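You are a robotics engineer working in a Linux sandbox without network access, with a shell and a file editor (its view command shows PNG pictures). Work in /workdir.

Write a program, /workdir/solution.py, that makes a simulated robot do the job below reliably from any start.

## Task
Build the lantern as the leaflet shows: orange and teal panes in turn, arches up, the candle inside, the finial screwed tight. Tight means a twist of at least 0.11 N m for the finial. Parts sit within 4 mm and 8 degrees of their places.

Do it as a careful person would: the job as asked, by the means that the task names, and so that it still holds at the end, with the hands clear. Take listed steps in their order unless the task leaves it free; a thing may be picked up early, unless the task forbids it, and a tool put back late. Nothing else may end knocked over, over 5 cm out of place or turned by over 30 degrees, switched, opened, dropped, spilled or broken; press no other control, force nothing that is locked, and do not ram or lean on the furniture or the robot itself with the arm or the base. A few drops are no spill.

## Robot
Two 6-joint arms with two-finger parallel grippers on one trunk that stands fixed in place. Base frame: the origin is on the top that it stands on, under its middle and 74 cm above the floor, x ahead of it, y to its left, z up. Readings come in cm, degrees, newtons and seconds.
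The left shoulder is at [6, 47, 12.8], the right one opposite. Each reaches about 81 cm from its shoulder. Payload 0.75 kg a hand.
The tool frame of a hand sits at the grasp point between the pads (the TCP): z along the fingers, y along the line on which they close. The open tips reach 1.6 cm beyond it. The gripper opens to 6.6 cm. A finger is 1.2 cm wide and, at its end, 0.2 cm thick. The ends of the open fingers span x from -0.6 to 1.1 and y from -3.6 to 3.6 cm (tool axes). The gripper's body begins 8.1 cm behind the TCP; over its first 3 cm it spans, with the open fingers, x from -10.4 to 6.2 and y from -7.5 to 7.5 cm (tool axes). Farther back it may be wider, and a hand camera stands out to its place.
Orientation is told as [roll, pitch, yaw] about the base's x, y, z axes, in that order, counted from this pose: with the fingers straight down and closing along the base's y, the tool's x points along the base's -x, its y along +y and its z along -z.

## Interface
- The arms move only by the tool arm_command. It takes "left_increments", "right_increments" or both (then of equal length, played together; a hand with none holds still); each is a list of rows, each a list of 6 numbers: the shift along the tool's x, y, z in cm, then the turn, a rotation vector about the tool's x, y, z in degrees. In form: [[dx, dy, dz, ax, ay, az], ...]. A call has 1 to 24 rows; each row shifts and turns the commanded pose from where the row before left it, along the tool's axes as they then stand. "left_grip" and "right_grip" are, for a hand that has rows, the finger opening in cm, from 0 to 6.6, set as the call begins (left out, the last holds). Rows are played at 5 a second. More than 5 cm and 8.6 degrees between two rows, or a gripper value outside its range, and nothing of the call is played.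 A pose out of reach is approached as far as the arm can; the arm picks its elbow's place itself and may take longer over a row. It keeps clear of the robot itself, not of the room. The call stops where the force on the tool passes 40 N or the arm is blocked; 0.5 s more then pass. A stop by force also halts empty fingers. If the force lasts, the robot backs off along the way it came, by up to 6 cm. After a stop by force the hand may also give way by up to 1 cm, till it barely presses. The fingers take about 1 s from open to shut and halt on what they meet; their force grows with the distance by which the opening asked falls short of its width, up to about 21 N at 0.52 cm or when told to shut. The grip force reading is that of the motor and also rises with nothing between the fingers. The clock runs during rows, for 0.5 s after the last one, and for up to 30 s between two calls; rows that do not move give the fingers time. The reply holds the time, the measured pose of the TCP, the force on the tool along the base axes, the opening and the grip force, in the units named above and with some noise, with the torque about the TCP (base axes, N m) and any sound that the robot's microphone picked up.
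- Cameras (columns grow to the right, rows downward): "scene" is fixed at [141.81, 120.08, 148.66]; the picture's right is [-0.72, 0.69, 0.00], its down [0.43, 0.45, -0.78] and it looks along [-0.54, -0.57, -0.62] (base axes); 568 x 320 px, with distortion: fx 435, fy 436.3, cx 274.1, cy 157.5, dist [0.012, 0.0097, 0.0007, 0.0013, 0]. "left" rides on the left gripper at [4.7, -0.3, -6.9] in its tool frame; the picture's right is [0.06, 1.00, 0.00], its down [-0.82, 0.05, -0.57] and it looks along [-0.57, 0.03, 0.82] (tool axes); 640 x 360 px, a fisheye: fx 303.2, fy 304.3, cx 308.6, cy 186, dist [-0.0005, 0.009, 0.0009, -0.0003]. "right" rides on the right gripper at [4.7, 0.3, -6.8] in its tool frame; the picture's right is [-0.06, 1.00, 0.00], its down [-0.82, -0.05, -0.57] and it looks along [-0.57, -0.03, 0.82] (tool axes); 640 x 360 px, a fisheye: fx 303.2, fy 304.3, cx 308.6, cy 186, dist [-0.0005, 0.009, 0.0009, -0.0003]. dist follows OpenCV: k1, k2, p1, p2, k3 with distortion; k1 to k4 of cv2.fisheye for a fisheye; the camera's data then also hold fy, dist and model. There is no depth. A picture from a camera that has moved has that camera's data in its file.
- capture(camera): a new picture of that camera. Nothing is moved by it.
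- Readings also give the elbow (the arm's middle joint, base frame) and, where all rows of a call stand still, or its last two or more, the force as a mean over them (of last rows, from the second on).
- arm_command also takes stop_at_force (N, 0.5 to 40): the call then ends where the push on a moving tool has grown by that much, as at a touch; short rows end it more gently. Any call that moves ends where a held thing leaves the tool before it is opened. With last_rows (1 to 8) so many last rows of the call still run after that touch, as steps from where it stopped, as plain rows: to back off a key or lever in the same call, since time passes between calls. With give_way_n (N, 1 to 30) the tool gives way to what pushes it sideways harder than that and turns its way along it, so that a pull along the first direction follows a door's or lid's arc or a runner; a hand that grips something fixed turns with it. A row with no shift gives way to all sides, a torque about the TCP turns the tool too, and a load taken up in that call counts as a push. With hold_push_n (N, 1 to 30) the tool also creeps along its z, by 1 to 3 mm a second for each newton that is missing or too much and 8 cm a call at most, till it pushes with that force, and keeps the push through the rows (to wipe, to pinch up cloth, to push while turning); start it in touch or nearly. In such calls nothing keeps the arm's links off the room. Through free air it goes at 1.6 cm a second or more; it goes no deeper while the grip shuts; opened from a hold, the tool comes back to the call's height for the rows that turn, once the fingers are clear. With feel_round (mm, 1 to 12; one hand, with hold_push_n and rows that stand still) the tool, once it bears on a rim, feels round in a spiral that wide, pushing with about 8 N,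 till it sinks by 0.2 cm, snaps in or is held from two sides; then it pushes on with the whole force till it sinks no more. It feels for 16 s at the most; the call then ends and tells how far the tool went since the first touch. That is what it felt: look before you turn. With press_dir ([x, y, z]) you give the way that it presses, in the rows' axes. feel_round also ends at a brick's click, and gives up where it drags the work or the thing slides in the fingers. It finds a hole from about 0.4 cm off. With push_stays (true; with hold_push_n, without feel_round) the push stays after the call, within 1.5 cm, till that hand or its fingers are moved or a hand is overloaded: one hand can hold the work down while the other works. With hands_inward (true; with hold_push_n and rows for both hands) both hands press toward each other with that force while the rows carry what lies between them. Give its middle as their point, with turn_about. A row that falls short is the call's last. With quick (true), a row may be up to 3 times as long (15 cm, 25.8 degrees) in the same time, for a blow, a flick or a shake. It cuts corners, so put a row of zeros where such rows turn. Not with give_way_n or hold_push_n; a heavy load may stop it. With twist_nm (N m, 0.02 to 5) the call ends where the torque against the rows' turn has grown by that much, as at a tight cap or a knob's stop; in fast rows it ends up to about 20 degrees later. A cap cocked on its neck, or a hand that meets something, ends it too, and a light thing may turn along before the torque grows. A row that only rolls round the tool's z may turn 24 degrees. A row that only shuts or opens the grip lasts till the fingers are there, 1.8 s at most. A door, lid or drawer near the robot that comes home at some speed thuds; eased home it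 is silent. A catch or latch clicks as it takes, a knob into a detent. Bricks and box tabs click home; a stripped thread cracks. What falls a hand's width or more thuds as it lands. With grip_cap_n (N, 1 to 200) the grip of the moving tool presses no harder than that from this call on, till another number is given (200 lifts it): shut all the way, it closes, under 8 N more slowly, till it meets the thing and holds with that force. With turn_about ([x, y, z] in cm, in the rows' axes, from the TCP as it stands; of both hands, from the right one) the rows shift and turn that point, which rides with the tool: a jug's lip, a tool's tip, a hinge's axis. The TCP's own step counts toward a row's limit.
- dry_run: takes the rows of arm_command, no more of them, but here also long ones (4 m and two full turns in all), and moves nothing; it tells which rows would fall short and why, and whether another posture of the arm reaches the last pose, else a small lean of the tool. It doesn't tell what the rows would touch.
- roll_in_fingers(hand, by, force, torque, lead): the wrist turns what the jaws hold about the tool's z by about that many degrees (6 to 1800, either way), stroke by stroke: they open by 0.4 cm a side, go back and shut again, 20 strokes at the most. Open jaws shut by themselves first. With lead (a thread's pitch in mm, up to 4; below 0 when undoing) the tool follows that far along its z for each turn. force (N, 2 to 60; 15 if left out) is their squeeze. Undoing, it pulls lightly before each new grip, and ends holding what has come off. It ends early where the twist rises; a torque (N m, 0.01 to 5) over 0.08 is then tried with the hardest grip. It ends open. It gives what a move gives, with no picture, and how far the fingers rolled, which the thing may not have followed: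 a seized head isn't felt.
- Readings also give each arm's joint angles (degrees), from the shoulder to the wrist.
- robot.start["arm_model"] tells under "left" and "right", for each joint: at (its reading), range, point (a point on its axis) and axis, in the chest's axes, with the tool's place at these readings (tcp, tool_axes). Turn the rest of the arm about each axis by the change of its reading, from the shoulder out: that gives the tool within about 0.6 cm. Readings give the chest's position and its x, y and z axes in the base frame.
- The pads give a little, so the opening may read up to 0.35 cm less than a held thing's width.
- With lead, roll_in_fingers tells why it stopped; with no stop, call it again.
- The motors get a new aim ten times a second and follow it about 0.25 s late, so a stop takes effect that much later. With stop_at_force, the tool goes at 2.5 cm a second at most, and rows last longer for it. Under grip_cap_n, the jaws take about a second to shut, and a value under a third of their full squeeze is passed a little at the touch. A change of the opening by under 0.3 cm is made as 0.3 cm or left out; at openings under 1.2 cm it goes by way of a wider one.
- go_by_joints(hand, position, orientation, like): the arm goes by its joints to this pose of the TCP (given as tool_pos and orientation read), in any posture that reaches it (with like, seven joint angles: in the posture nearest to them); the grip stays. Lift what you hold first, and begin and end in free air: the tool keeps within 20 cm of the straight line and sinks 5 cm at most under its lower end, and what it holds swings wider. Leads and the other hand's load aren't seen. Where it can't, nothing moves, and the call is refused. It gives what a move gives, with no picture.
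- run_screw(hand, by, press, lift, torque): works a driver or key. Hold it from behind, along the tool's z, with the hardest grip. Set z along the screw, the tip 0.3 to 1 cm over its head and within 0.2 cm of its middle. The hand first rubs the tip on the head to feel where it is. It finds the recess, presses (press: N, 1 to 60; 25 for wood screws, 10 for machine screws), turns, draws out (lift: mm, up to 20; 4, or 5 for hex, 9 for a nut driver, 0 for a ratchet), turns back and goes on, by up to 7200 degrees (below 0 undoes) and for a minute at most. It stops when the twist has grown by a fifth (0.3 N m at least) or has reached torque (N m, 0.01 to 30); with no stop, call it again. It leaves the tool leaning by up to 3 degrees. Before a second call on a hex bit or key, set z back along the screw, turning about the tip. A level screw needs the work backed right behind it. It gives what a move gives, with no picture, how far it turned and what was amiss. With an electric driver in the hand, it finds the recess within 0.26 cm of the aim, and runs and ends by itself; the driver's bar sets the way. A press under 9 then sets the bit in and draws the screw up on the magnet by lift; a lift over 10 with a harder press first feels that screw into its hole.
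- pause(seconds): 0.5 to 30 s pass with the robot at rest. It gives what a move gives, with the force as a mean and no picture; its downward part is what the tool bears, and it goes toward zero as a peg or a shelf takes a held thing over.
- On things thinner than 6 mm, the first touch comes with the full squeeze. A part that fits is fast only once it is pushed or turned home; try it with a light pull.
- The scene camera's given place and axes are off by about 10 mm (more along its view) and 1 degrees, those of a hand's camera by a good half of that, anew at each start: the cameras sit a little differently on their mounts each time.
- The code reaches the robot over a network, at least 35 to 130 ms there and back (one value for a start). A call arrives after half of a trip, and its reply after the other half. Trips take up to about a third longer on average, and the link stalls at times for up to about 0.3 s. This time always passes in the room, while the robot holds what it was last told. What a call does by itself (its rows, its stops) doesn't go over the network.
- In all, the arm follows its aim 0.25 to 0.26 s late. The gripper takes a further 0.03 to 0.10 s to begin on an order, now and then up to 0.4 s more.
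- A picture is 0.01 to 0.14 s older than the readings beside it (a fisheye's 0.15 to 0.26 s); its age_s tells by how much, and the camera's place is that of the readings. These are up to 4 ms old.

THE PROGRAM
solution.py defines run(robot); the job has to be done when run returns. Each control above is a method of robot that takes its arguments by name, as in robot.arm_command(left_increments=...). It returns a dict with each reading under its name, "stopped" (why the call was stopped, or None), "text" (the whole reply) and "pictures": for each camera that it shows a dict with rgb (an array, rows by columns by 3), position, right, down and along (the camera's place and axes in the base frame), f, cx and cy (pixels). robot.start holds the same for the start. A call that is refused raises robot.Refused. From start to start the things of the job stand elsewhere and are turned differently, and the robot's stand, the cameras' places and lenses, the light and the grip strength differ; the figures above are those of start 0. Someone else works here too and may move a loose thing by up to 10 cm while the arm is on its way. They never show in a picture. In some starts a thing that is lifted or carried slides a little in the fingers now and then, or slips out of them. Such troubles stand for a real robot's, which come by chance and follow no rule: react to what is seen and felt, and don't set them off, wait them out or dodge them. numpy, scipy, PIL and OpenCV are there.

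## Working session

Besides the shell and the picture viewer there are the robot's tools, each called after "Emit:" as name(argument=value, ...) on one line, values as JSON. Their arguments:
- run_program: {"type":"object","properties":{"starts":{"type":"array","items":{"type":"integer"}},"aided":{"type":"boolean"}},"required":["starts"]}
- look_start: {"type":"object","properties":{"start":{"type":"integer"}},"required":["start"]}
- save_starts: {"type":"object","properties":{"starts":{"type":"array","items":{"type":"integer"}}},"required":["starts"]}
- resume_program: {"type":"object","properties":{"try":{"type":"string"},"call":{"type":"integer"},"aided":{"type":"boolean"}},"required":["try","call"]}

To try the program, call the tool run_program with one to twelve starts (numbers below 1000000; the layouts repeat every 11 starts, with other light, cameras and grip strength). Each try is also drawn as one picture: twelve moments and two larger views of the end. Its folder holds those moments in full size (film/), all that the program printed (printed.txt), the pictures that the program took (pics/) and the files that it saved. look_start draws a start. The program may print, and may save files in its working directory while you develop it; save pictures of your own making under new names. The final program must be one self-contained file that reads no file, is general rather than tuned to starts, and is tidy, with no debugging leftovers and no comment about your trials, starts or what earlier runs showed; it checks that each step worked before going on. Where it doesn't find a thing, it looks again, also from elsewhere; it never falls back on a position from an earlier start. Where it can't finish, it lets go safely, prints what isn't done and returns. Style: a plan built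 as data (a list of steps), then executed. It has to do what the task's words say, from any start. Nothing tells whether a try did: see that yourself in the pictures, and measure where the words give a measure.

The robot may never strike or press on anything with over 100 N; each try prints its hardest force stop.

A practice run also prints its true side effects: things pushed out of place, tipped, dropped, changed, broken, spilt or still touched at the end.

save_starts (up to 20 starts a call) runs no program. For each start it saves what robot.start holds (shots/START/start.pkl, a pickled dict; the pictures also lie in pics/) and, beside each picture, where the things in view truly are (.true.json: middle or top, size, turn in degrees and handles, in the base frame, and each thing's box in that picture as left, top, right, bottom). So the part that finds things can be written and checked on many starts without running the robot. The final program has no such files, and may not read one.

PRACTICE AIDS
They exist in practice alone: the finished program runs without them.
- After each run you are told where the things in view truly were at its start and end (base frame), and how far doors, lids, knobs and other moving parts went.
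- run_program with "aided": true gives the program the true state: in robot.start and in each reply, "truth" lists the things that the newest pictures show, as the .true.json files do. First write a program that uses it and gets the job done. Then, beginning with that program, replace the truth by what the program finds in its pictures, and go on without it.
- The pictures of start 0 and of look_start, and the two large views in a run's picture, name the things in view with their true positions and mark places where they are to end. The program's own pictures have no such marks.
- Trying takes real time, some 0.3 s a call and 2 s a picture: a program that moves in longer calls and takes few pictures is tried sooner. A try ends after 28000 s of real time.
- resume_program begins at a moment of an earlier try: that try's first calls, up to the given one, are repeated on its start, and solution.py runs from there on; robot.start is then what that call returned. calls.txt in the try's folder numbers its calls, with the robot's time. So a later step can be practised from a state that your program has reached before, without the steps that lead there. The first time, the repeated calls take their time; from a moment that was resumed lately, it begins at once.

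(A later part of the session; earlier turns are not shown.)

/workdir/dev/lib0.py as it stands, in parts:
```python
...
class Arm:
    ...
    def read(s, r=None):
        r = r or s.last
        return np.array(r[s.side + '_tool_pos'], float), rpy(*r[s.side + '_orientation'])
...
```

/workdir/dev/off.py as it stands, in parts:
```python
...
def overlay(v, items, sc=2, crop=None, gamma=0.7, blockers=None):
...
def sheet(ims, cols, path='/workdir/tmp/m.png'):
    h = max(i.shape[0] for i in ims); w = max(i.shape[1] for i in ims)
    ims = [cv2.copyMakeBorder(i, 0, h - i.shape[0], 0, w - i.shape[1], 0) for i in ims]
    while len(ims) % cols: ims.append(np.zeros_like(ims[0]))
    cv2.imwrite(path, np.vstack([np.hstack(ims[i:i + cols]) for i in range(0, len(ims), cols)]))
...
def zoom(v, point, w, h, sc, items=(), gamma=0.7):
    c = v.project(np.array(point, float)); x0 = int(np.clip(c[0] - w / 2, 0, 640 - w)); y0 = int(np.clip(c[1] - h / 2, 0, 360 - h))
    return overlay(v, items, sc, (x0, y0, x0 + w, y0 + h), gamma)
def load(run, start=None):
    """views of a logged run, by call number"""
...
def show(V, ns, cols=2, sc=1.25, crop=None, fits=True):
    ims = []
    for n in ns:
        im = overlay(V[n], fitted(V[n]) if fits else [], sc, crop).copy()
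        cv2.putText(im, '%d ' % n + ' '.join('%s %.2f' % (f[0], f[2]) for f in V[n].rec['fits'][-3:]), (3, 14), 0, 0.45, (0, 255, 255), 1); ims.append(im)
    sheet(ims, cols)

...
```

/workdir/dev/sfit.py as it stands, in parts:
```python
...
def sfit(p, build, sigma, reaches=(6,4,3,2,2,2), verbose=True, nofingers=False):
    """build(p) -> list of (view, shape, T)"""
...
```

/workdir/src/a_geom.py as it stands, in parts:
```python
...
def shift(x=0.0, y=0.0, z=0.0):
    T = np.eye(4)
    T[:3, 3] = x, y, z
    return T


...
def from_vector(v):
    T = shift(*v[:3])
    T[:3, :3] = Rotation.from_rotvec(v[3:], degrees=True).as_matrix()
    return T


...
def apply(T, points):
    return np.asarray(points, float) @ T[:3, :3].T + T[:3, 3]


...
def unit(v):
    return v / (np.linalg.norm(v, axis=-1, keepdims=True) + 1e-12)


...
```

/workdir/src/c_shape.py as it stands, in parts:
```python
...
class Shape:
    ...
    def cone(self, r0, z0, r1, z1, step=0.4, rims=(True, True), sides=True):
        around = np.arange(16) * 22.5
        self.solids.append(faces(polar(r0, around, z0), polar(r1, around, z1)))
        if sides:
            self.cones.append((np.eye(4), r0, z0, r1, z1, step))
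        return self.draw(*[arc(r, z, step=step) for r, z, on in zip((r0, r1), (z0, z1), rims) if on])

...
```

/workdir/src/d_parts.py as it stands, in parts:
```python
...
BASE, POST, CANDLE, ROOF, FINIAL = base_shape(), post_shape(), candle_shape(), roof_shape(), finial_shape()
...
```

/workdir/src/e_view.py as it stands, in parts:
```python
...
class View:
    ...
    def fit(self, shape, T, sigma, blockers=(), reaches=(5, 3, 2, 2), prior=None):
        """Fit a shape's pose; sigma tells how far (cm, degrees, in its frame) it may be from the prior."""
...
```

```bash
cd /workdir && cat > tmp/v4.py <<'E'
exec(open('/workdir/dev/off.py').read())
def calls(L,a,b,side):
    for c in L['calls']:
        if a<=c[0]<=b and c[1]!='capture':
            r=c[3]; print(c[0],len(c[2].get(side+'_increments',[])),r[side+'_tool_pos'],r[side+'_orientation'],r[side+'_wrist_force'],r[side+'_torque'],r[side+'_gripper_width'],r[side+'_joint angles'][-3:],(r['stopped'] or '')[:50])
L,V=load(31,202); calls(L,356,368,'left')
L2,V2=load(31,209); calls(L2,405,416,'right')
L3,V3=load(31,216); calls(L3,384,394,'right')
for VV in (V,V2,V3):
    for n in VV.ns[-4:]:
        print(n,[(t['name'],t['centre'],t['yaw'],t['tilt'],t['foot_top_z']) for t in VV.recs[n]['truth'] if t['name'] in('finial','lantern roof')])
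ims=[overlay(V[n],[],1) for n in (347,355,362)]+[overlay(V3[n],[],1) for n in (382,389,481)]
sheet(ims,3)
E
python tmp/v4.py
```

```text
356 1 [16.73, -1.6, 22.9] [2.6, 1.7, -74.0] [-3.1, 11.9, -6.2] [-0.07, 0.0, 0.01] 2.58 [-2.5, 108.2, 3.6] 
357 1 [16.76, -1.69, 22.9] [2.5, 1.4, -73.7] [-3.7, 14.0, -10.3] [-0.24, -0.02, -0.05] 2.58 [-2.5, 108.0, 4.0] 
358 3 [16.77, -1.68, 22.85] [2.5, 0.5, -73.8] [3.5, -19.9, 12.3] [0.37, 0.12, -0.05] 2.58 [-2.5, 106.1, 4.0] 
359 3 [16.77, -1.64, 22.85] [2.5, -0.4, -73.9] [3.1, -15.5, 17.4] [0.39, 0.11, -0.07] 2.58 [-2.6, 104.3, 4.0] 
360 3 [16.74, -1.63, 22.85] [2.5, 0.0, -73.9] [-3.2, 14.8, -0.1] [-0.32, -0.02, -0.05] 2.58 [-2.6, 105.0, 3.9] 
361 3 [16.75, -1.67, 22.81] [2.4, -0.6, -74.0] [1.8, -11.0, 21.2] [0.33, 0.1, -0.01] 2.58 [-2.6, 103.8, 3.8] 
363 20 [15.33, -1.91, 22.03] [0.8, -1.9, 7.1] [-0.2, -2.5, 2.2] [0.15, 0.02, 0.0] 0.0 [-1.9, 103.7, 86.6] stopped in row 12 (left hand): the held thing left
364 23 [15.36, -1.69, 22.21] [1.9, 0.8, -82.1] [-1.7, 8.8, -1.1] [-0.07, 0.08, 0.06] 0.0 [-2.0, 103.9, -2.8] 
365 23 [15.78, -1.65, 22.17] [-1.0, 2.0, -171.3] [-2.1, 10.7, -1.6] [-0.38, -0.13, 0.05] 0.0 [-2.1, 104.0, -92.3] 
366 15 [15.55, -1.76, 22.17] [-2.1, 0.4, 131.2] [-3.3, 18.6, -9.0] [-0.32, 0.0, 0.0] 0.0 [-2.0, 103.9, -149.6] 
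367 1 [15.55, -1.76, 22.17] [-2.1, 0.4, 131.2] [-0.9, -1.6, 0.6] [0.12, 0.15, -0.03] 3.81 [-2.0, 103.9, -149.6] 
368 24 [15.29, -1.84, 22.06] [2.0, -0.1, -54.0] [-0.8, 2.8, -1.1] [-0.08, 0.07, -0.05] 3.81 [-1.9, 103.9, 25.5] 
406 1 [16.0, 3.11, 22.64] [-0.4, -1.8, 94.5] [-4.0, -20.9, -10.5] [0.34, 0.03, 0.01] 2.61 [0.1, 103.9, -15.8] 
407 1 [16.01, 3.17, 22.91] [-0.5, -2.0, 94.5] [-4.4, -18.1, -11.7] [0.29, -0.05, 0.02] 2.61 [0.1, 104.4, -15.8] 
408 3 [16.02, 3.24, 22.63] [-0.7, -2.8, 94.5] [5.0, 20.4, 13.3] [-0.34, 0.03, 0.0] 2.61 [0.1, 102.1, -15.8] 
409 3 [16.02, 3.23, 22.64] [-0.9, -3.6, 94.5] [2.9, 16.4, 17.6] [-0.4, 0.05, -0.01] 2.61 [0.1, 100.6, -15.8] 
410 3 [16.01, 3.18, 22.63] [-0.8, -3.4, 94.5] [3.2, 14.8, 20.0] [-0.33, -0.06, -0.03] 2.61 [0.1, 100.8, -15.8] 
411 3 [16.03, 3.22, 22.63] [-1.0, -4.0, 94.5] [3.4, 13.8, 21.5] [-0.44, 0.07, -0.01] 2.61 [0.1, 99.7, -15.8] 
413 18 [17.43, 2.89, 21.89] [-2.8, 1.8, -165.6] [-4.1, -18.2, -8.7] [0.26, -0.17, -0.04] 0.0 [-0.4, 99.3, -117.3] stopped in row 14 (right hand): the held thing lef
414 23 [17.97, 2.65, 22.1] [-2.1, -2.5, 104.7] [2.0, -2.4, 5.1] [-0.22, 0.25, 0.13] 0.0 [-0.7, 99.9, -28.1] 
415 1 [17.62, 2.94, 22.14] [-2.0, -3.2, 103.2] [-0.2, -6.5, -1.0] [0.11, -0.07, 0.03] 0.0 [-0.4, 99.3, -26.2] 
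416 1 [17.61, 2.94, 22.14] [-2.0, -3.2, 102.4] [1.6, 2.8, 2.5] [-0.17, 0.0, -0.03] 0.0 [-0.4, 99.3, -25.4] 
384 1 [17.54, 2.46, 23.0] [0.0, -0.7, 91.8] [3.2, 13.0, 7.8] [-0.15, -0.09, -0.05] 2.56 [0.1, 106.5, -14.9] 
385 3 [17.55, 2.57, 22.99] [-0.1, -1.2, 91.8] [3.8, 16.6, 12.6] [-0.24, -0.05, -0.02] 2.56 [0.2, 105.6, -14.9] 
386 3 [17.55, 2.46, 23.0] [-0.4, -2.1, 91.7] [2.4, 12.2, 12.1] [-0.09, 0.11, -0.02] 2.56 [0.1, 103.5, -14.9] 
387 3 [17.55, 2.43, 22.99] [-0.3, -1.7, 91.7] [1.7, 8.0, 15.8] [-0.24, -0.02, -0.05] 2.56 [0.2, 104.3, -14.9] 
388 4 [17.56, 2.49, 22.9] [-0.5, -2.4, 92.0] [3.0, 12.8, 20.8] [-0.27, -0.04, -0.01] 2.56 [0.2, 102.7, -15.2] 
390 18 [17.32, 2.35, 22.73] [-1.1, 1.5, -133.4] [-2.3, -9.8, 10.8] [-0.09, 0.06, -0.04] 2.56 [0.2, 102.7, -149.6] 
391 23 [17.56, 2.38, 22.54] [-1.5, -1.0, 137.1] [2.1, 7.7, 17.7] [-0.19, 0.1, 0.07] 2.54 [0.1, 102.7, -60.3] 
392 23 [17.64, 2.39, 22.47] [0.9, -1.5, 47.4] [-0.1, -1.4, 9.6] [-0.12, -0.04, 0.07] 2.54 [0.1, 102.7, 29.3] 
393 23 [17.66, 2.4, 22.42] [1.2, 0.8, -42.7] [1.6, 5.7, 16.7] [-0.32, 0.14, 0.05] 2.54 [0.1, 103.2, 119.4] 
394 8 [17.65, 2.41, 22.41] [0.6, 1.2, -72.8] [0.9, 6.2, 15.8] [-0.3, 0.15, 0.01] 2.54 [0.1, 103.2, 149.5] 
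347 [('lantern roof', [16.8, -1.3, 16.7], -105.0, 0, [12.6, 20.7]), ('finial', [30.4, 29.3, 1.9], -112.0, 0, [0.0, 3.8])]
350 [('lantern roof', [16.8, -1.3, 16.7], -105.0, 0, [12.6, 20.7]), ('finial', [30.4, 29.3, 1.9], -112.0, 0, [0.0, 3.8])]
355 [('lantern roof', [16.6, -1.4, 16.7], -105.0, 0, [12.6, 20.7]), ('finial', [16.6, -1.4, 22.4], -156.0, 0, [20.5, 24.3])]
362 [('lantern roof', [16.7, -1.5, 16.7], -104.0, 0, [12.6, 20.7]), ('finial', [16.7, -1.5, 22.4], -154.0, 0, [20.5, 24.3])]
394 [('lantern roof', [16.9, 1.4, 16.7], 105.0, 0, [12.6, 20.7]), ('finial', [16.6, -33.1, 1.9], 88.0, 0, [0.0, 3.8])]
397 [('lantern roof', [16.9, 1.4, 16.7], 105.0, 0, [12.6, 20.7]), ('finial', [16.6, -33.1, 1.9], 88.0, 0, [0.0, 3.8])]
405 [('lantern roof', [16.8, 1.5, 16.7], 105.0, 0, [12.6, 20.7]), ('finial', [16.8, 1.5, 22.4], 131.0, 0, [20.5, 24.3])]
412 [('lantern roof', [16.9, 1.7, 16.7], 105.0, 0, [12.6, 20.7]), ('finial', [16.9, 1.7, 22.4], 131.0, 0, [20.5, 24.3])]
382 [('lantern roof', [17.9, 2.0, 16.7], 108.0, 0, [12.6, 20.7]), ('finial', [18.0, 2.4, 22.6], 121.0, 1, [20.7, 24.5])]
389 [('lantern roof', [17.9, 1.7, 16.7], 108.0, 0, [12.6, 20.7]), ('finial', [17.9, 2.2, 22.6], 121.0, 7, [20.5, 24.7])]
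481 [('lantern roof', [17.8, 1.9, 16.7], 102.0, 0, [12.6, 20.7]), ('finial', [17.8, 1.9, 21.8], -147.0, 0, [19.9, 23.7])]
483 [('lantern roof', [17.8, 1.9, 16.7], 102.0, 0, [12.6, 20.7]), ('finial', [17.8, 1.9, 21.8], -147.0, 0, [19.9, 23.7])]
```

View /workdir/tmp/m.png

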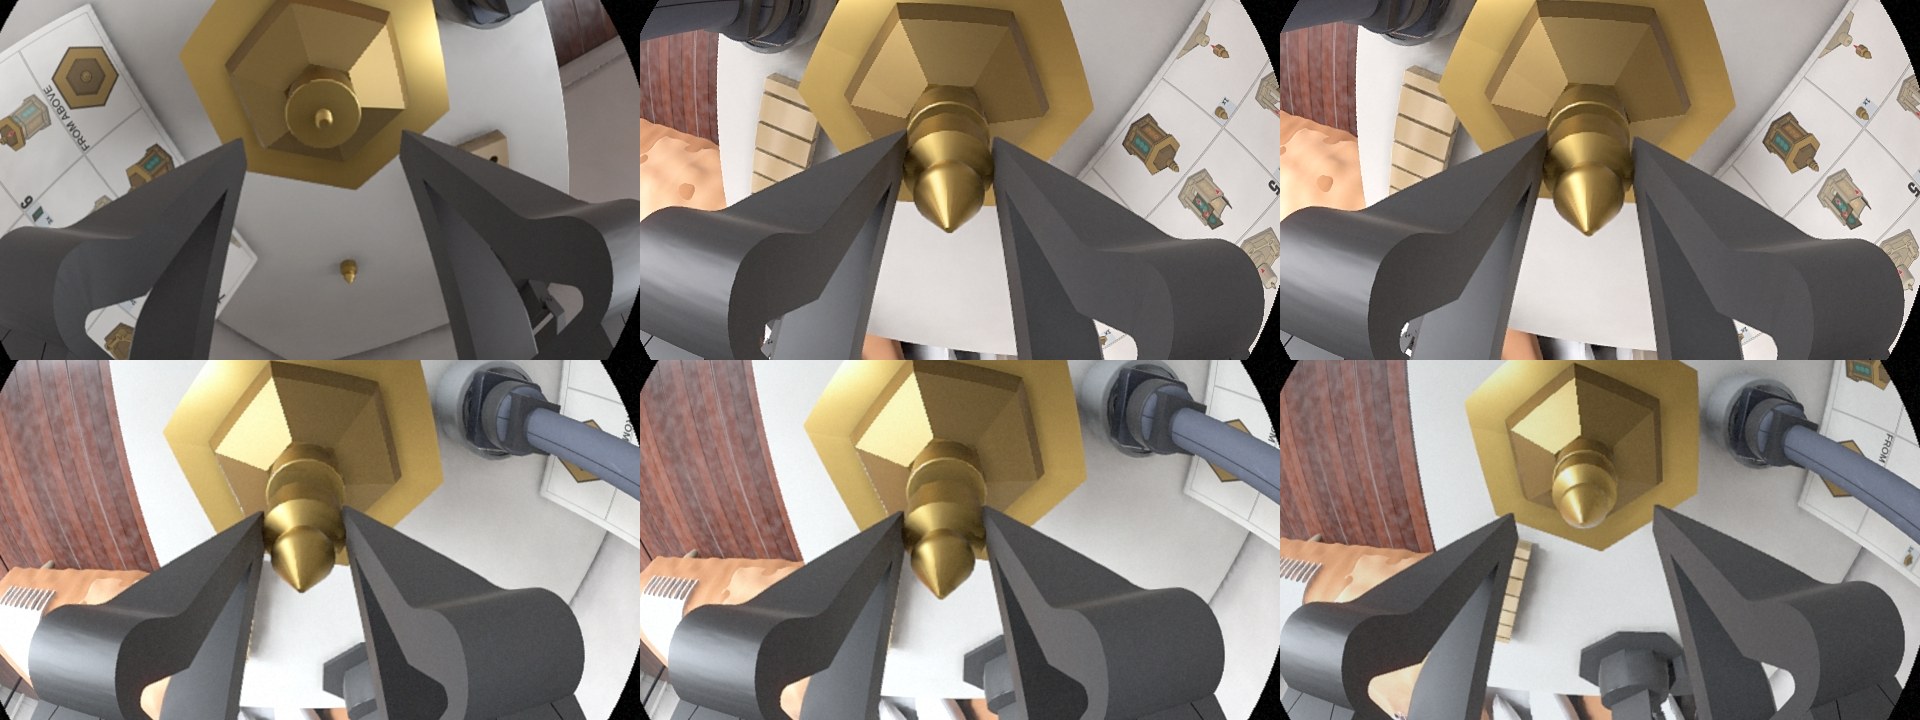

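```bash
cd /workdir && cat > dev/stats.py <<'E'
import sys, re, glob, numpy as np, collections
np.set_printoptions(suppress=True, precision=2, linewidth=170)
def rows(pats):
    for pat in pats:
        for f in sorted(glob.glob('/workdir/runs/%s/notes.txt' % pat)):
            step = ''
            for l in open(f):
                m = re.match(r'(\d+)-- (.*)', l)
                if m: step = re.sub(r'orange |teal |the | \d', '', m.group(2)); continue
                m = re.match(r'(\d+)  ([a-z][a-z ]*[a-z]) ([-\d. ]*)\[([^\]]*)\]', l)
                if m:
                    try: yield f.split('/')[3], int(m.group(1)), step, m.group(2), [float(x) for x in m.group(3).split()], np.array([float(x) for x in m.group(4).split()])
                    except ValueError: pass
if __name__ == '__main__':
    D = collections.defaultdict(list)
    for run, n, step, what, pre, v in rows(sys.argv[2:]):
        if re.match(sys.argv[1], what) and what != 'pane': D[step, what + (' %.1f' % pre[0] if what == 'sink' else '')].append(np.r_[pre[:1] or [0], v])
    for k, v in sorted(D.items()):
        v = np.array(v); print('%-28s n=%3d' % (' '.join(k), len(v)), 'min0 %.2f' % v[:, 0].min(), 'med', np.median(v[:, 1:], 0), 'maxdev', np.abs(v - np.median(v, 0)).max(0)[1:])
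E
python dev/stats.py 'sight|hover|held|check|corners|width|part' '031*'
```

```text
candle check                 n=  4 min0 0.67 med [ 0.01  0.01  0.19 -0.05 -0.04  0.  ] maxdev [0.06 0.07 0.11 0.68 0.62 0.  ]
candle held                  n=  8 min0 0.57 med [ 0.01  0.   -0.04 -0.01 -0.22  0.  ] maxdev [0.06 0.07 0.25 0.27 0.91 0.06]
candle hover                 n=  8 min0 0.00 med [ 0.   -0.08  2.06 -0.15 -0.08 -0.06] maxdev [0.24 0.17 0.36 0.98 0.29 0.49]
candle sight base            n= 12 min0 0.78 med [ 0.01  0.01  0.   -0.03  0.05 -0.06] maxdev [0.04 0.09 0.08 0.43 0.37 0.18]
candle sight candle          n=  4 min0 0.67 med [ 0.12 -0.04  0.03 -0.01 -0.25  0.  ] maxdev [0.34 0.07 0.12 0.18 0.32 0.  ]
candle width                 n=  4 min0 3.64 med [-0.01  0.    0.04  0.03 -0.04 -0.04] maxdev [0.03 0.07 0.03 0.16 0.36 0.27]
finial check                 n=  1 min0 0.77 med [-0.02 -0.12  0.37  0.18  0.03  0.  ] maxdev [0. 0. 0. 0. 0. 0.]
finial held                  n=  8 min0 0.74 med [-0.01 -0.01  0.01  0.04  0.52  0.02] maxdev [0.04 0.08 0.09 0.48 3.81 0.38]
finial hover                 n=  4 min0 0.00 med [-0.04 -0.01  0.93  0.07 -0.23 -0.03] maxdev [0.14 0.24 0.22 0.23 0.72 0.86]
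finial sight base            n=  9 min0 0.79 med [0.   0.   0.   0.07 0.   0.  ] maxdev [0.15 0.18 0.09 0.42 0.26 6.18]
finial sight finial          n=  9 min0 0.00 med [-0.05 -0.13  0.19  0.   -0.11  0.  ] maxdev [0.22 0.29 0.26 0.26 0.32 0.  ]
finial width                 n=  8 min0 1.06 med [-0.08 -0.05 -0.34  0.16 -0.15  0.07] maxdev [0.27 0.12 2.05 0.38 0.66 0.26]
pane check                   n= 24 min0 0.61 med [ 0.   -0.01 -0.06  0.07 -0.02 -0.06] maxdev [0.02 0.1  0.42 0.94 0.43 0.77]
pane corners                 n= 24 min0 0.00 med [-0.69 -0.7 ] maxdev [0.17 0.2 ]
pane held                    n= 48 min0 0.61 med [-0.01  0.   -0.02  0.03  0.04  0.03] maxdev [0.09 0.03 0.23 0.43 1.47 0.84]
pane hover                   n= 24 min0 0.00 med [ 0.01 -0.1  11.66 -0.1   0.08  0.04] maxdev [0.36 0.39 0.71 1.7  1.35 0.99]
pane part                    n= 24 min0 0.61 med [ 0.   -0.01  0.   -0.03  0.    0.07] maxdev [0.02 0.1  0.   0.61 0.03 0.6 ]
pane sight base              n= 48 min0 0.56 med [ 0.   -0.01 -0.01  0.   -0.01  0.01] maxdev [0.14 0.21 0.27 0.53 0.74 0.39]
pane sight pane rack         n= 24 min0 0.62 med [ 0.01 -0.01 -0.01 -0.01  0.01  0.02] maxdev [0.1  0.27 0.21 0.47 0.69 0.37]
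pane width                   n= 24 min0 0.17 med [ 0.01 -0.01  0.01  0.15 -0.01 -0.08] maxdev [0.12 0.11 0.2  0.38 0.48 0.37]
post check                   n= 24 min0 0.73 med [ 0.01  0.01 -0.05  0.08 -0.06  0.02] maxdev [0.08 0.14 0.2  0.59 0.39 1.13]
post held                    n= 26 min0 0.59 med [-0.03 -0.01 -0.01  0.03 -0.1   0.09] maxdev [0.14 0.09 0.3  0.82 3.13 3.53]
post hover                   n= 26 min0 0.00 med [-0.04  0.04  1.95  0.72 -0.01 -0.06] maxdev [0.39 0.78 1.25 4.41 1.55 3.78]
post part                    n= 24 min0 0.53 med [-0.01 -0.01 -0.03  0.02  0.04  0.28] maxdev [0.26 0.05 0.03 0.21 1.1  4.09]
post sight base              n= 50 min0 0.66 med [-0.01  0.01  0.    0.01 -0.03  0.01] maxdev [0.14 0.17 0.18 0.73 0.66 0.34]
post sight post block        n= 24 min0 0.65 med [ 0.01  0.   -0.03  0.    0.   -0.03] maxdev [0.15 0.15 0.2  0.28 0.4  0.57]
post width                   n= 24 min0 1.65 med [-0.02 -0.01  0.05 -0.06 -0.11  0.06] maxdev [0.13 0.12 0.22 0.36 0.43 0.5 ]
roof check                   n=  4 min0 0.79 med [0. 0. 0. 0. 0. 0.] maxdev [0.   0.   0.   0.   0.01 0.01]
roof held                    n=  4 min0 0.75 med [ 0.    0.02  0.   -0.07 -0.04 -0.04] maxdev [0.02 0.07 0.01 0.04 0.13 0.08]
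roof hover                   n=  4 min0 0.00 med [-0.04 -0.03  1.57  0.12 -0.08  0.17] maxdev [0.15 0.07 0.16 0.7  0.39 0.2 ]
roof sight base              n=  8 min0 0.58 med [ 0.01 -0.01 -0.06 -0.06  0.01 -0.03] maxdev [0.04 0.1  0.1  0.32 0.38 0.21]
roof sight roof              n=  4 min0 0.75 med [-0.01  0.04 -0.05 -0.04 -0.04  0.2 ] maxdev [0.09 0.17 0.08 0.26 0.14 0.21]
roof width                   n=  4 min0 2.88 med [-0.01  0.02  0.05 -0.06 -0.1  -0.06] maxdev [0.09 0.07 0.06 0.12 0.29 0.12]
set base sight base          n= 14 min0 0.33 med [ 0.    0.01  0.05 -0.02  0.04 -0.04] maxdev [0.32 0.52 0.16 0.19 0.49 4.46]
```

```bash
cd /workdir && sed -n '/-- set the base/,/-- post 1/p' runs/031_start214/notes.txt | cut -c1-130 | head -50;  sed -n '/-- the finial/,$p' runs/031_start214/notes.txt | grep -v '^ ' | cut -c1-130 | head -42
```

```text
47-- set the base
47  goal [-0.5 -5.   0. ] 18 6.9 38.3
50  sight base 0.95 226 [-0.03 -0.02  0.09  0.16  0.04 -0.03]
54  ring 4.77
58  slid 2 [ 0.48 -0.74 -0.08 -0.16 -0.04  0.34]
61  sight base 0.33 79 [ 0.27  0.53  0.12 -0.21  0.31 -2.41]
72  find base [(0.86, [17.6, -1.2])]
72  locate base 0.86 [17.54 -1.05]
72  goal [-0.5 -0.5  0. ] 15 5.9 12.3
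75  sight base 0.96 248 [-0.01  0.01  0.05 -0.09  0.1  -0.06]
79  ring 4.77
81  slid 0 [ 0.38 -0.07 -0.05  0.09 -0.1  -1.32]
84  sight base 0.36 96 [ 0.22  0.45  0.07  0.03  0.24 -2.16]
94  find base [(0.88, [17.6, -1.2])]
94  locate base 0.88 [17.51 -0.96]
94  goal [-0.5 -1.   0. ] 15 5.9 12.2
97  sight base 0.94 249 [-0.   -0.07  0.04 -0.07  0.01  0.  ]
100  ring 4.77
103  slid 1 [ 0.22 -0.08 -0.04  0.07 -0.01 -0.06]
106  sight base 0.35 99 [ 0.32  0.5   0.05 -0.12 -0.45  1.3 ]
116  find base [(0.87, [17.6, -1.6])]
116  locate base 0.87 [17.4  -1.33]
116  goal [ 0.  -0.5  0. ] 12 5.8 11.6
119  sight base 0.96 249 [-0.03 -0.08  0.03 -0.09  0.09 -0.08]
122  ring 4.77
124  slid 0 [-0.12  0.11 -0.03  0.09 -0.09 -0.52]
127  sight base 0.4 107 [ 0.17  0.24  0.14  0.06  0.19 -3.1 ]
137  find base [(0.87, [17.6, -1.2])]
137  locate base 0.87 [17.36 -1.35]
== state 137 set the base t=266
137-- the candle
137  grasp 0.0 [0, 315]
141  sight candle 0.68 68 [-0.02 -0.05  0.14 -0.05 -0.21  0.  ]
144  width 3.64 [-0.03 -0.07  0.03 -0.12 -0.41  0.01]
147  held 0.62 66 [ 0.02 -0.07  0.13  0.26 -0.22 -0.03]
147  sight base 0.91 111 [ 0.01 -0.08  0.08  0.23  0.24 -0.23]
147  hover [-0.24  0.09  2.    0.21 -0.37  0.43]
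152  settled [ 0.03  0.06  1.74  0.18  0.01 -0.01]
153  sink 0.87 [ 0.1  -0.03  1.01 -0.14 -0.28  0.09] 
154  sink 0.0 [ 0.12 -0.01 -0.09 -0.   -0.28  0.17] 
158  sight base 0.81 266 [-0.   -0.    0.01  0.19  0.42 -0.19]
158  check 0.77 76 [ 0.05 -0.04  0.19 -0.73 -0.67  0.  ]
== state 158 the candle t=300
158-- post 1
455-- the finial
455  grasp inf [0, 15]
455  grasp 0.5 [5, 345]
458  sight finial 0.8 56 [ 0.1  -0.15  0.19 -0.1  -0.43 -0.  ]
463  width 1.06 [-0.1  -0.08 -2.39  0.51 -0.82  0.2 ]
464  STOPPED stopped in row 1 (left hand): the held thing left the tool; the commanded pose is now the measured one
466  grasp 0.5 [5, 345]
468  sight finial 0.75 54 [-0.05 -0.13  0.03  0.02 -0.04 -0.  ]
473  width 1.19 [-0.    0.06 -2.27  0.27 -0.21 -0.19]
474  STOPPED stopped in row 1 (left hand): the held thing left the tool; the commanded pose is now the measured one
476  grasp 0.5 [5, 345]
478  sight finial 0.79 57 [-0.19 -0.42  0.03  0.05  0.1  -0.  ]
484  width 1.67 [ 0.19 -0.1  -1.63 -0.22  0.3   0.13]
487  grasp 0.5 [5, 345]
489  sight finial 0.78 56 [ 0.05 -0.16 -0.07 -0.07 -0.06  0.  ]
494  width 2.6 [-0.26 -0.16 -0.6   0.32 -0.5  -0.08]
497  sink 0.3 [ 0.13 -0.14  0.65 -0.38 -0.52  0.17] 
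498  sink 0.3 [ 0.15 -0.19  0.32 -0.4  -0.51  0.05] 
499  sink -0.3 [ 0.17 -0.19  0.32 -0.4  -0.57  0.04] 
500  sink -0.3 [ 0.2  -0.19  0.33 -0.45 -0.75  0.05] 
503  grasp 1.1 [0, 345]
505  sight finial 0.84 56 [-0.14 -0.12  0.37 -0.09 -0.38  0.  ]
510  width 2.6 [-0.1  -0.03 -0.08  0.04 -0.1   0.06]
512  held 0.75 52 [ 0.02 -0.03  0.04  0.2   0.02  0.08]
512  sight base 0.81 118 [-0.06  0.14 -0.    0.42  0.08 -0.42]
512  hover [-0.03 -0.12  1.15  0.2  -0.    0.39]
513  settled [-0.02 -0.04  0.84  0.24  0.15  0.09]
514  sink 0.4 [-0.01 -0.03  0.83 -0.08 -0.54  0.03] 
515  sink 0.4 [ 0.02 -0.02  0.79 -0.17 -1.35  0.07] 
516  sink 0.0 [-0.01 -0.01  0.83 -0.11 -1.1   0.07] 
517  sink 0.0 [ 0.04 -0.03  0.8  -0.32 -1.83  0.06] 
518  held 0.78 54 [-0.01  0.   -0.01  0.02  1.26 -0.01]
518  sight base 0.79 112 [ 0.   -0.09  0.   -0.06  0.03  0.  ]
518  on stud [-0.05  0.    0.8   0.05 -0.57  0.07]
519  STOPPED stopped in row 15 (left hand): the held thing left the tool; the commanded pose is now the measured one
521  rises 0 -67.4 [0.02, -0.04, 0.16] None
522    -69.0 [-0.34, -0.24, 0.16]
523    -69.7 [0.12, 0.06, 0.11]
524    -71.4 [-0.28, -0.21, 0.12]
525    -72.3 [0.12, 0.03, 0.12]
526    -73.7 [0.07, -0.07, 0.08]
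527    -74.8 [-0.16, 0.01, 0.12]
```

```bash
cd /workdir && cat > tmp/v5.py <<'E'
exec(open('/workdir/dev/off.py').read())
L,V=load(31,214)
print([n for n in V.ns if 47<n<100],[n for n in V.ns if n>455])
show(V,[n for n in V.ns if 47<n<66][:3]+[n for n in V.ns if n>455][:3],3,1.0)
E
python tmp/v5.py
```

```text
[50, 61, 64, 66, 68, 70, 72, 75, 84, 86, 88, 90, 92, 94, 97] [458, 468, 478, 489, 505, 512, 518]
```

View /workdir/tmp/m.png

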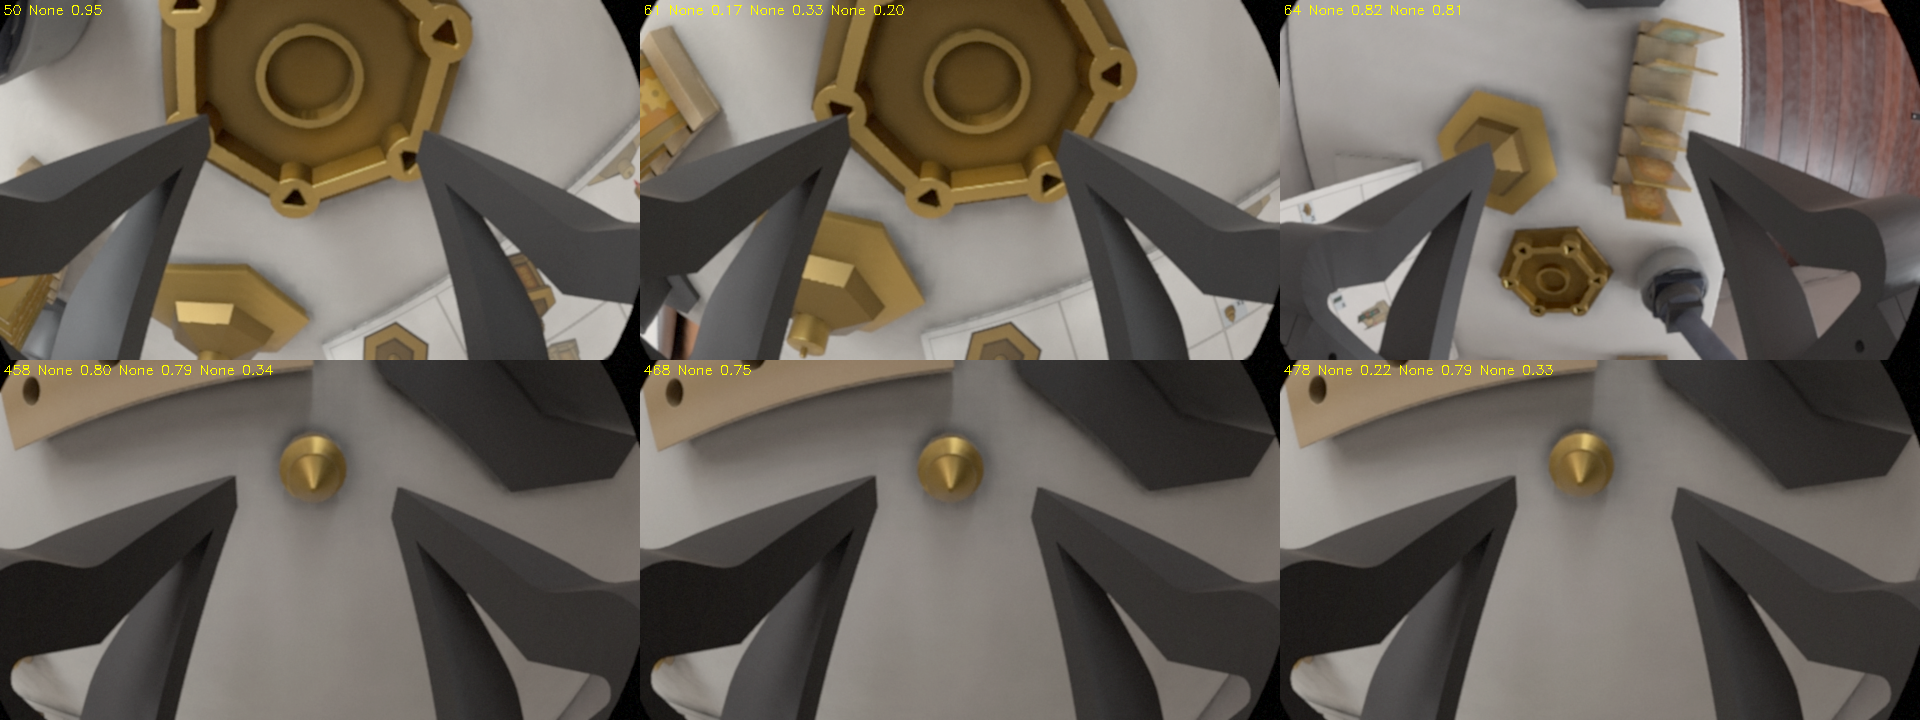

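```bash
cd /workdir && cat > tmp/v6.py <<'E'
exec(open('/workdir/dev/off.py').read())
for s in (202,209,214,216):
    L,V=load(31,s)
    print(s,[(n,[x[:250] for x in o]) for n,o in L.get('odd',[]) ][:9])
L,V=load(31,214)
def calls(L,a,b,side):
    for c in L['calls']:
        if a<=c[0]<=b and c[1]!='capture':
            r=c[3]; print(c[0],len(c[2].get(side+'_increments',[])),r[side+'_tool_pos'],r[side+'_orientation'],r[side+'_wrist_force'],r[side+'_gripper_width'],r[side+'_joint angles'],(r['stopped'] or '')[:50])
calls(L,457,464,'left'); calls(L,490,494,'left')
print([c[3]['text'] for c in L['calls'] if c[0]==461][0])
E
python tmp/v6.py
```

```text
202 [(363, ['stopped in row 12 (left hand): the held thing left the tool; the commanded pose is now the measured one'])]
209 [(413, ['stopped in row 14 (right hand): the held thing left the tool; the commanded pose is now the measured one'])]
214 [(464, ['stopped in row 1 (left hand): the held thing left the tool; the commanded pose is now the measured one']), (474, ['stopped in row 1 (left hand): the held thing left the tool; the commanded pose is now the measured one']), (519, ['stopped in row 15 (left hand): the held thing left the tool; the commanded pose is now the measured one'])]
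216 [(474, ['stopped in row 12 (right hand): the torque grew by the amount asked; the commanded pose is now the measured one'])]
457 18 [13.77, 33.54, 6.51] [-0.2, 5.2, -15.5] [0.6, 0.8, 5.5] 4.56 [55.4, -27.8, 0.0, 149.4, 4.0, 62.4, 37.9] 
459 5 [13.74, 33.54, 4.89] [0.0, 5.3, -15.5] [-0.3, -0.1, 4.9] 4.56 [55.6, -25.1, 0.0, 151.3, 4.1, 57.9, 37.7] 
460 3 [13.95, 33.34, 4.42] [-0.3, 4.9, -15.5] [0.4, -0.4, 5.4] 4.56 [55.6, -24.0, 0.0, 151.6, 4.1, 56.1, 37.6] 
461 1 [13.95, 33.34, 4.4] [-0.3, 4.8, -15.5] [-0.1, 0.2, 5.2] 4.56 [55.6, -24.0, 0.0, 151.6, 4.1, 56.0, 37.6] 
462 1 [13.94, 33.35, 4.4] [-0.3, 4.9, -15.5] [-0.2, -0.1, 4.7] 4.56 [55.6, -24.0, 0.0, 151.6, 4.1, 56.0, 37.6] 
463 1 [14.02, 33.35, 4.53] [-0.5, 4.4, -15.5] [-0.9, 3.1, 16.2] 1.06 [55.5, -24.5, 0.0, 151.7, 3.9, 56.0, 37.6] 
464 1 [14.39, 33.2, 5.3] [-1.0, 3.4, -15.3] [-1.9, 1.3, 0.2] 0.0 [55.0, -26.1, 0.0, 150.9, 3.6, 57.2, 37.7] stopped in row 1 (left hand): the held thing left 
490 5 [13.6, 32.69, 3.74] [-0.1, 5.1, -15.6] [-1.4, -0.6, 4.5] 4.56 [57.7, -21.8, 0.0, 151.6, 4.4, 53.9, 39.3] 
491 1 [13.59, 32.7, 3.7] [-0.1, 5.1, -15.6] [0.0, -0.3, 4.3] 4.56 [57.7, -21.7, 0.0, 151.7, 4.4, 53.8, 39.3] 
492 1 [13.59, 32.71, 3.69] [-0.1, 5.1, -15.6] [-0.7, -0.7, 4.3] 4.56 [57.7, -21.7, 0.0, 151.7, 4.4, 53.8, 39.3] 
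493 1 [13.85, 32.57, 2.74] [-0.2, 4.8, -15.2] [0.2, -0.8, 5.0] 4.56 [57.4, -19.5, 0.0, 152.5, 4.4, 50.6, 39.2] 
494 1 [13.85, 32.58, 2.72] [-0.2, 4.7, -15.2] [0.5, -0.7, 5.1] 2.6 [57.4, -19.5, 0.0, 152.5, 4.4, 50.5, 39.2] 
time: 721.0
left_tool_pos: [13.95, 33.34, 4.4]
left_orientation: [-0.3, 4.8, -15.5]
left_wrist_force: [-0.1, 0.2, 5.2]
left_torque: [0.2, 0.13, 0.02]
left_gripper_width: 4.56
left_grip_force: 0.1
left_joint angles: [55.6, -24.0, 0.0, 151.6, 4.1, 56.0, 37.6]
left_elbow: [2.19, 52.61, 42.58]
left hand out of reach, approached as far as the arm can: row 1 (row 1: the arm would meet the robot's body; short by 1.8 cm and 0.0 degrees)
right_tool_pos: [27.53, -30.61, 27.64]
right_orientation: [-0.9, -0.7, -11.6]
right_wrist_force: [3.6, 3.8, 3.2]
right_torque: [-0.04, 0.04, -0.01]
right_gripper_width: 4.98
right_grip_force: 0.0
right_joint angles: [38.1, -16.0, 0.0, 97.7, -1.1, 98.6, 49.5]
right_elbow: [4.0, -48.59, 43.29]
left joints allow a turn about the tool's z of: [100.0, 0.0]
chest position: [-0.0, -0.01, 12.78]
chest axes: [[1.0, 0.0, 0.0], [0.0, 1.0, 0.0], [0.0, 0.0, 1.0]]
```

```bash
cd /workdir && sed -i "s/odd = \[l for l in r\['text'\].split('\\\\n') if l and not l.startswith(('left', 'right', 'time', 'chest', 'truth'))\]/odd = [l for l in r['text'].split('\\\\n') if l and not l.startswith(('left_', 'right_', 'time', 'chest', 'truth', 'left joints', 'right joints'))]/" dev/log.py && grep -n "odd" dev/log.py && cat dev/sfit.py && cat > tmp/v7.py <<'E'
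exec(open('/workdir/dev/off.py').read())
ims=[]
for s,n in ((202,350),(202,355),(216,377),(216,382),(216,481),(214,458),(214,505),(209,397)):
    L,V=load(31,s); v=V[n]
    if not ims: print([t for t in v.rec['truth'] if t['name'] in('finial','lantern roof')])
    if v.rec['load']: T=v.hand@v.rec['load'][1]
    else: T=v.camera@max([f for f in v.rec['fits'] if f[3]<70],key=lambda f:f[2]*f[3])[1]
    if v.rec['load']: T=v.fit(FINIAL,T,[.3,.3,.3,1,1,0]).pose
    ims.append(zoom(v,apply(T,[0,0,1.9]),130,150,3.5,[(FINIAL,T)]))
sheet(ims,4)
E
python tmp/v7.py
```

```text
15:            odd = [l for l in r['text'].split('\n') if l and not l.startswith(('left_', 'right_', 'time', 'chest', 'truth', 'left joints', 'right joints'))]
16:            if odd and name != 'capture': LOG.setdefault('odd', []).append((s.n, odd))
# general shape-parameter fitting
def all_edges(shape, eye):
    s = Shape(); s.lines = shape.lines; s.cones = shape.cones
    return s.edges(eye)
def sfit(p, build, sigma, reaches=(6,4,3,2,2,2), verbose=True, nofingers=False):
    """build(p) -> list of (view, shape, T)"""
    p = np.array(p, float); p0 = p.copy(); sigma = np.array(sigma, float)
    for reach in reaches:
        items = build(p); data = []
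        for v, sh, T in items:
            eye = apply(inverse(T), v.eye); E = all_edges(sh, eye); W = moved_edges(T, E)
            m = ~hidden(E[:, :3], eye, moved_solids(np.eye(4), sh.solids, -0.04)) & v.inside(v.project(W[:, :3]))
            if not nofingers: m &= ~hidden(W[:, :3], v.eye, v.fingers)
            if m.sum() == 0: data.append(None); continue
            found, across, ok = v.find_edges(W[m], reach); data.append((m, found, across, ok))
        def res(p):
            out = []
            for (v, sh, T), d in zip(build(p), data):
                if d is None: continue
                m, found, across, ok = d
                E = all_edges(sh, apply(inverse(T), v.eye))
                if len(E) != len(m): return None
                out.append(np.sum((found - v.project(apply(T, E[m, :3]))) * across, 1))
            return np.concatenate(out)
        ok = np.concatenate([d[3] for d in data if d is not None]); r = res(p); J = np.zeros((len(r), len(p)))
        for k in range(len(p)):
            for h in (1e-4, -1e-4):
                q = p.copy(); q[k] += h; r2 = res(q)
                if r2 is not None: J[:, k] = -(r2 - r) / h; break
        dp = np.zeros(len(p))
        for _ in range(5):
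            e = r - J @ dp; w = ok / (1 + (e / (0.25 * reach)) ** 2) / (0.5 * reach) ** 2
            H = J.T @ (J * w[:, None]) + np.diag(1 / sigma ** 2)
            dp = np.linalg.solve(H, J.T @ (w * r) - (p - p0) / sigma ** 2)
        p = p + dp
    e = r - J @ dp
    if verbose: print('share', np.mean(ok & (np.abs(e) < .9)).round(3), 'n', len(e), 'med', np.median(np.abs(e[ok])).round(3))
    return p, np.sqrt(np.diag(np.linalg.inv(H)))
[{'name': 'lantern roof', 'centre': [16.8, -1.3, 16.7], 'size': [17.0, 14.7, 8.1], 'yaw': -105.0, 'tilt': 0, 'foot_top_z': [12.6, 20.7]}, {'name': 'finial', 'centre': [30.4, 29.3, 1.9], 'size': [2.7, 2.7, 3.8], 'yaw': -112.0, 'tilt': 0, 'foot_top_z': [0.0, 3.8]}]
```

View /workdir/tmp/m.png

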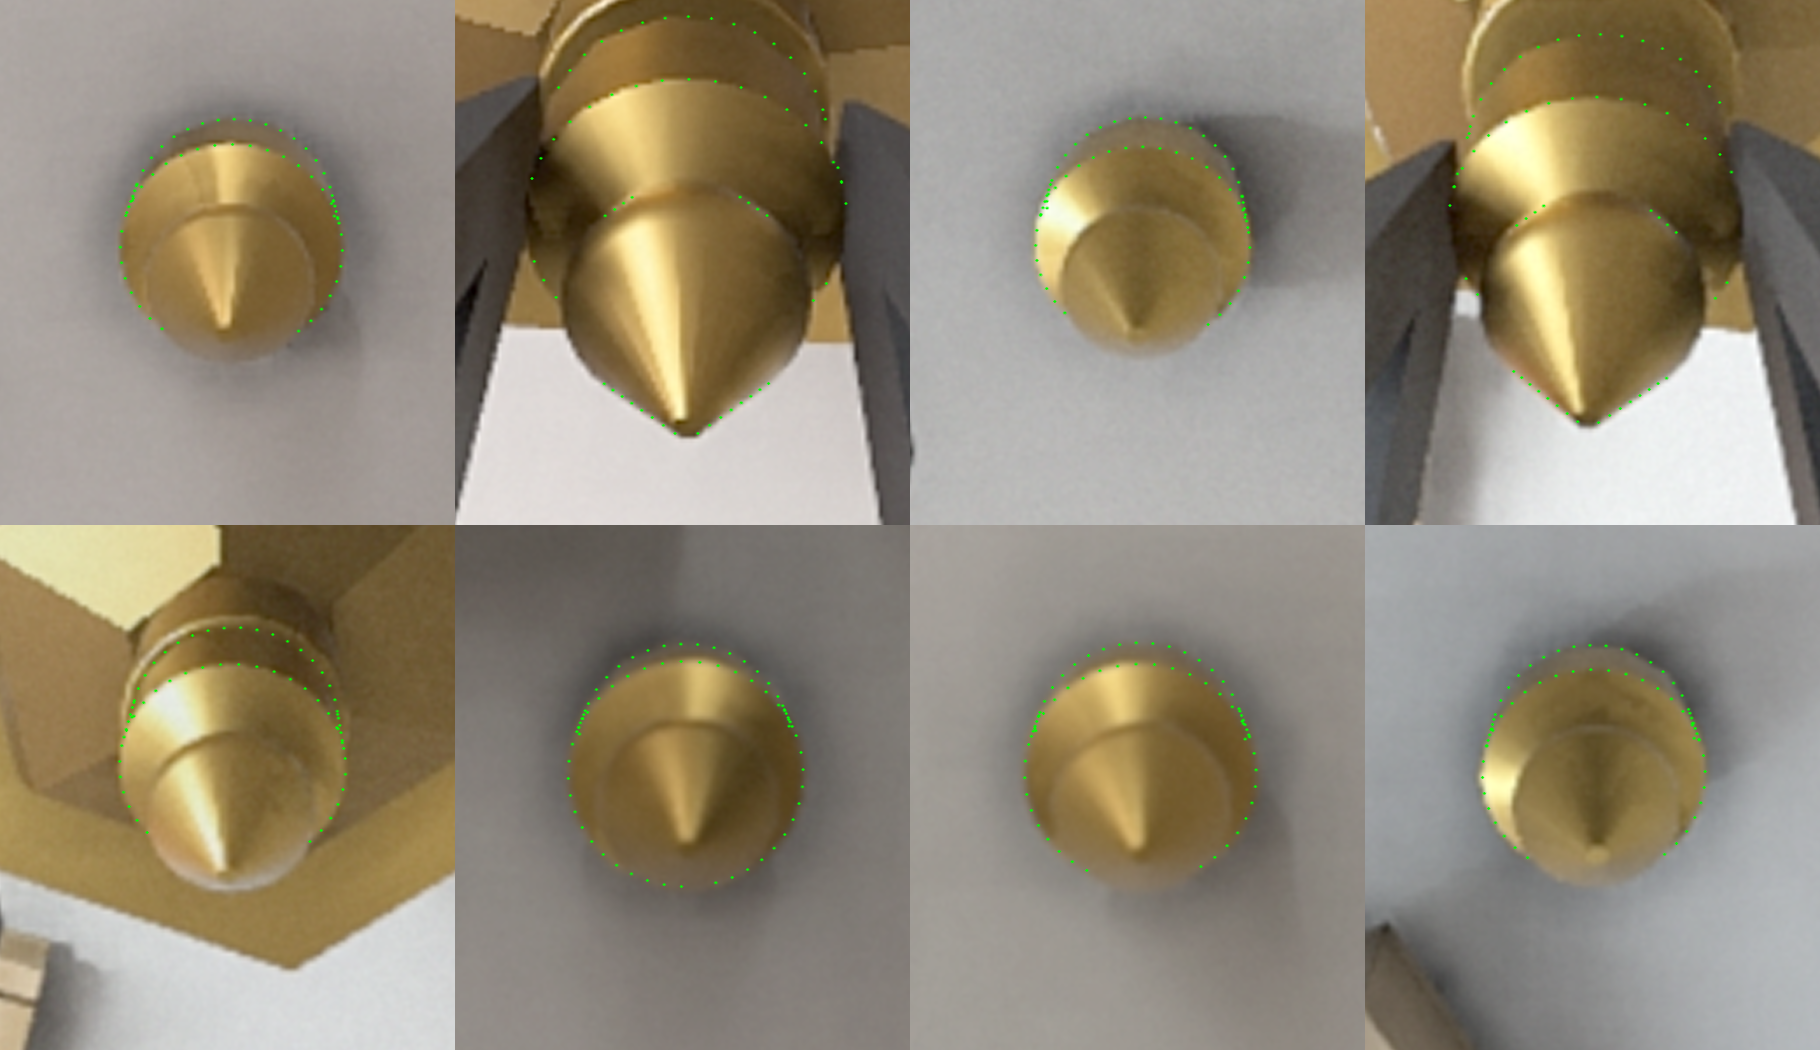

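```bash
cd /workdir && cat > tmp/v8.py <<'E'
exec(open('/workdir/dev/off.py').read()); exec(open('/workdir/dev/sfit.py').read())
items=[]
for s,n in ((202,350),(202,355),(216,377),(216,382),(216,481),(214,458),(214,505),(209,397),(209,405),(214,512)):
    L,V=load(31,s); v=V[n]
    if v.rec['load']: T=v.hand@v.rec['load'][1]
    else: T=v.camera@max([f for f in v.rec['fits'] if f[3]<70],key=lambda f:f[2]*f[3])[1]
    if v.rec['load']: T=v.fit(FINIAL,T,[.3,.3,.3,1,1,0]).pose
    d=unit(T[:3,3]-v.eye); items.append((v,shift(*d*0.25)@T))
def mk(p):
    h,rn,zn,rb,zb,rt,zt=p[:7]
    shape = Shape().cone(1.35, 0, 1.35, h, 0.2).cone(1.35, h, rn, zn, rims=(False, False), sides=False)
    return shape.cone(rn, zn, rb, zb, 0.2, (False, False)).cone(rb, zb, rt, zt, 0.2, (True, False))
def build(p):
    sh=mk(p); return [(v,sh,T@from_vector(np.r_[p[7+5*k:12+5*k],0])) for k,(v,T) in enumerate(items)]
p0=np.r_[1.38,.64,1.7,.99,2.5,.06,3.8,np.zeros(5*len(items))]; sg=np.r_[.2,.1,.1,.1,.2,.05,.02,np.tile([.3,.3,.3,.5,.5],len(items))]
p,e=sfit(p0,build,sg,reaches=(4,3,2,2,2)); print(p[:7],e[:7])
B=build(p); print([round(T[2,3],2) for v,s,T in B])
sheet([zoom(v,apply(T,[0,0,1.9]),130,150,3,[(sh,T)]) for v,sh,T in B[:8]],4)
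E
python tmp/v8.py
```

```text
share 0.77 n 970 med 0.331
[1.344 0.713 1.676 0.963 2.463 0.075 3.802] [0.025 0.033 0.095 0.004 0.028 0.024 0.019]
[np.float64(-0.04), np.float64(20.68), np.float64(0.04), np.float64(20.77), np.float64(20.12), np.float64(-0.05), np.float64(0.14), np.float64(0.03), np.float64(20.69), np.float64(21.03)]
```

```bash
cd /workdir && tail -8 runs/031_start216/notes.txt | cut -c1-150; cat > tmp/v9.py <<'E'
exec(open('/workdir/dev/off.py').read())
L,V=load(31,216)
sheet([overlay(V[n],[],1) for n in (483,360,364,342)],2)
E
python tmp/v9.py
```

```text
481  sight base 0.83 260 [-0.07  0.16  0.    0.07 -0.06 -6.18]
481  check 0.77 49 [-0.02 -0.12  0.37  0.18  0.03  0.  ]
== state 481 the finial t=876
481-- straighten the roof
483  roof 0.74 0.43 91 [ 0.05 -0.23 -0.19  1.05  0.44 -1.81]
== state 483 straighten the roof t=880
483-- clear the hands
== state 485 clear the hands t=886
```

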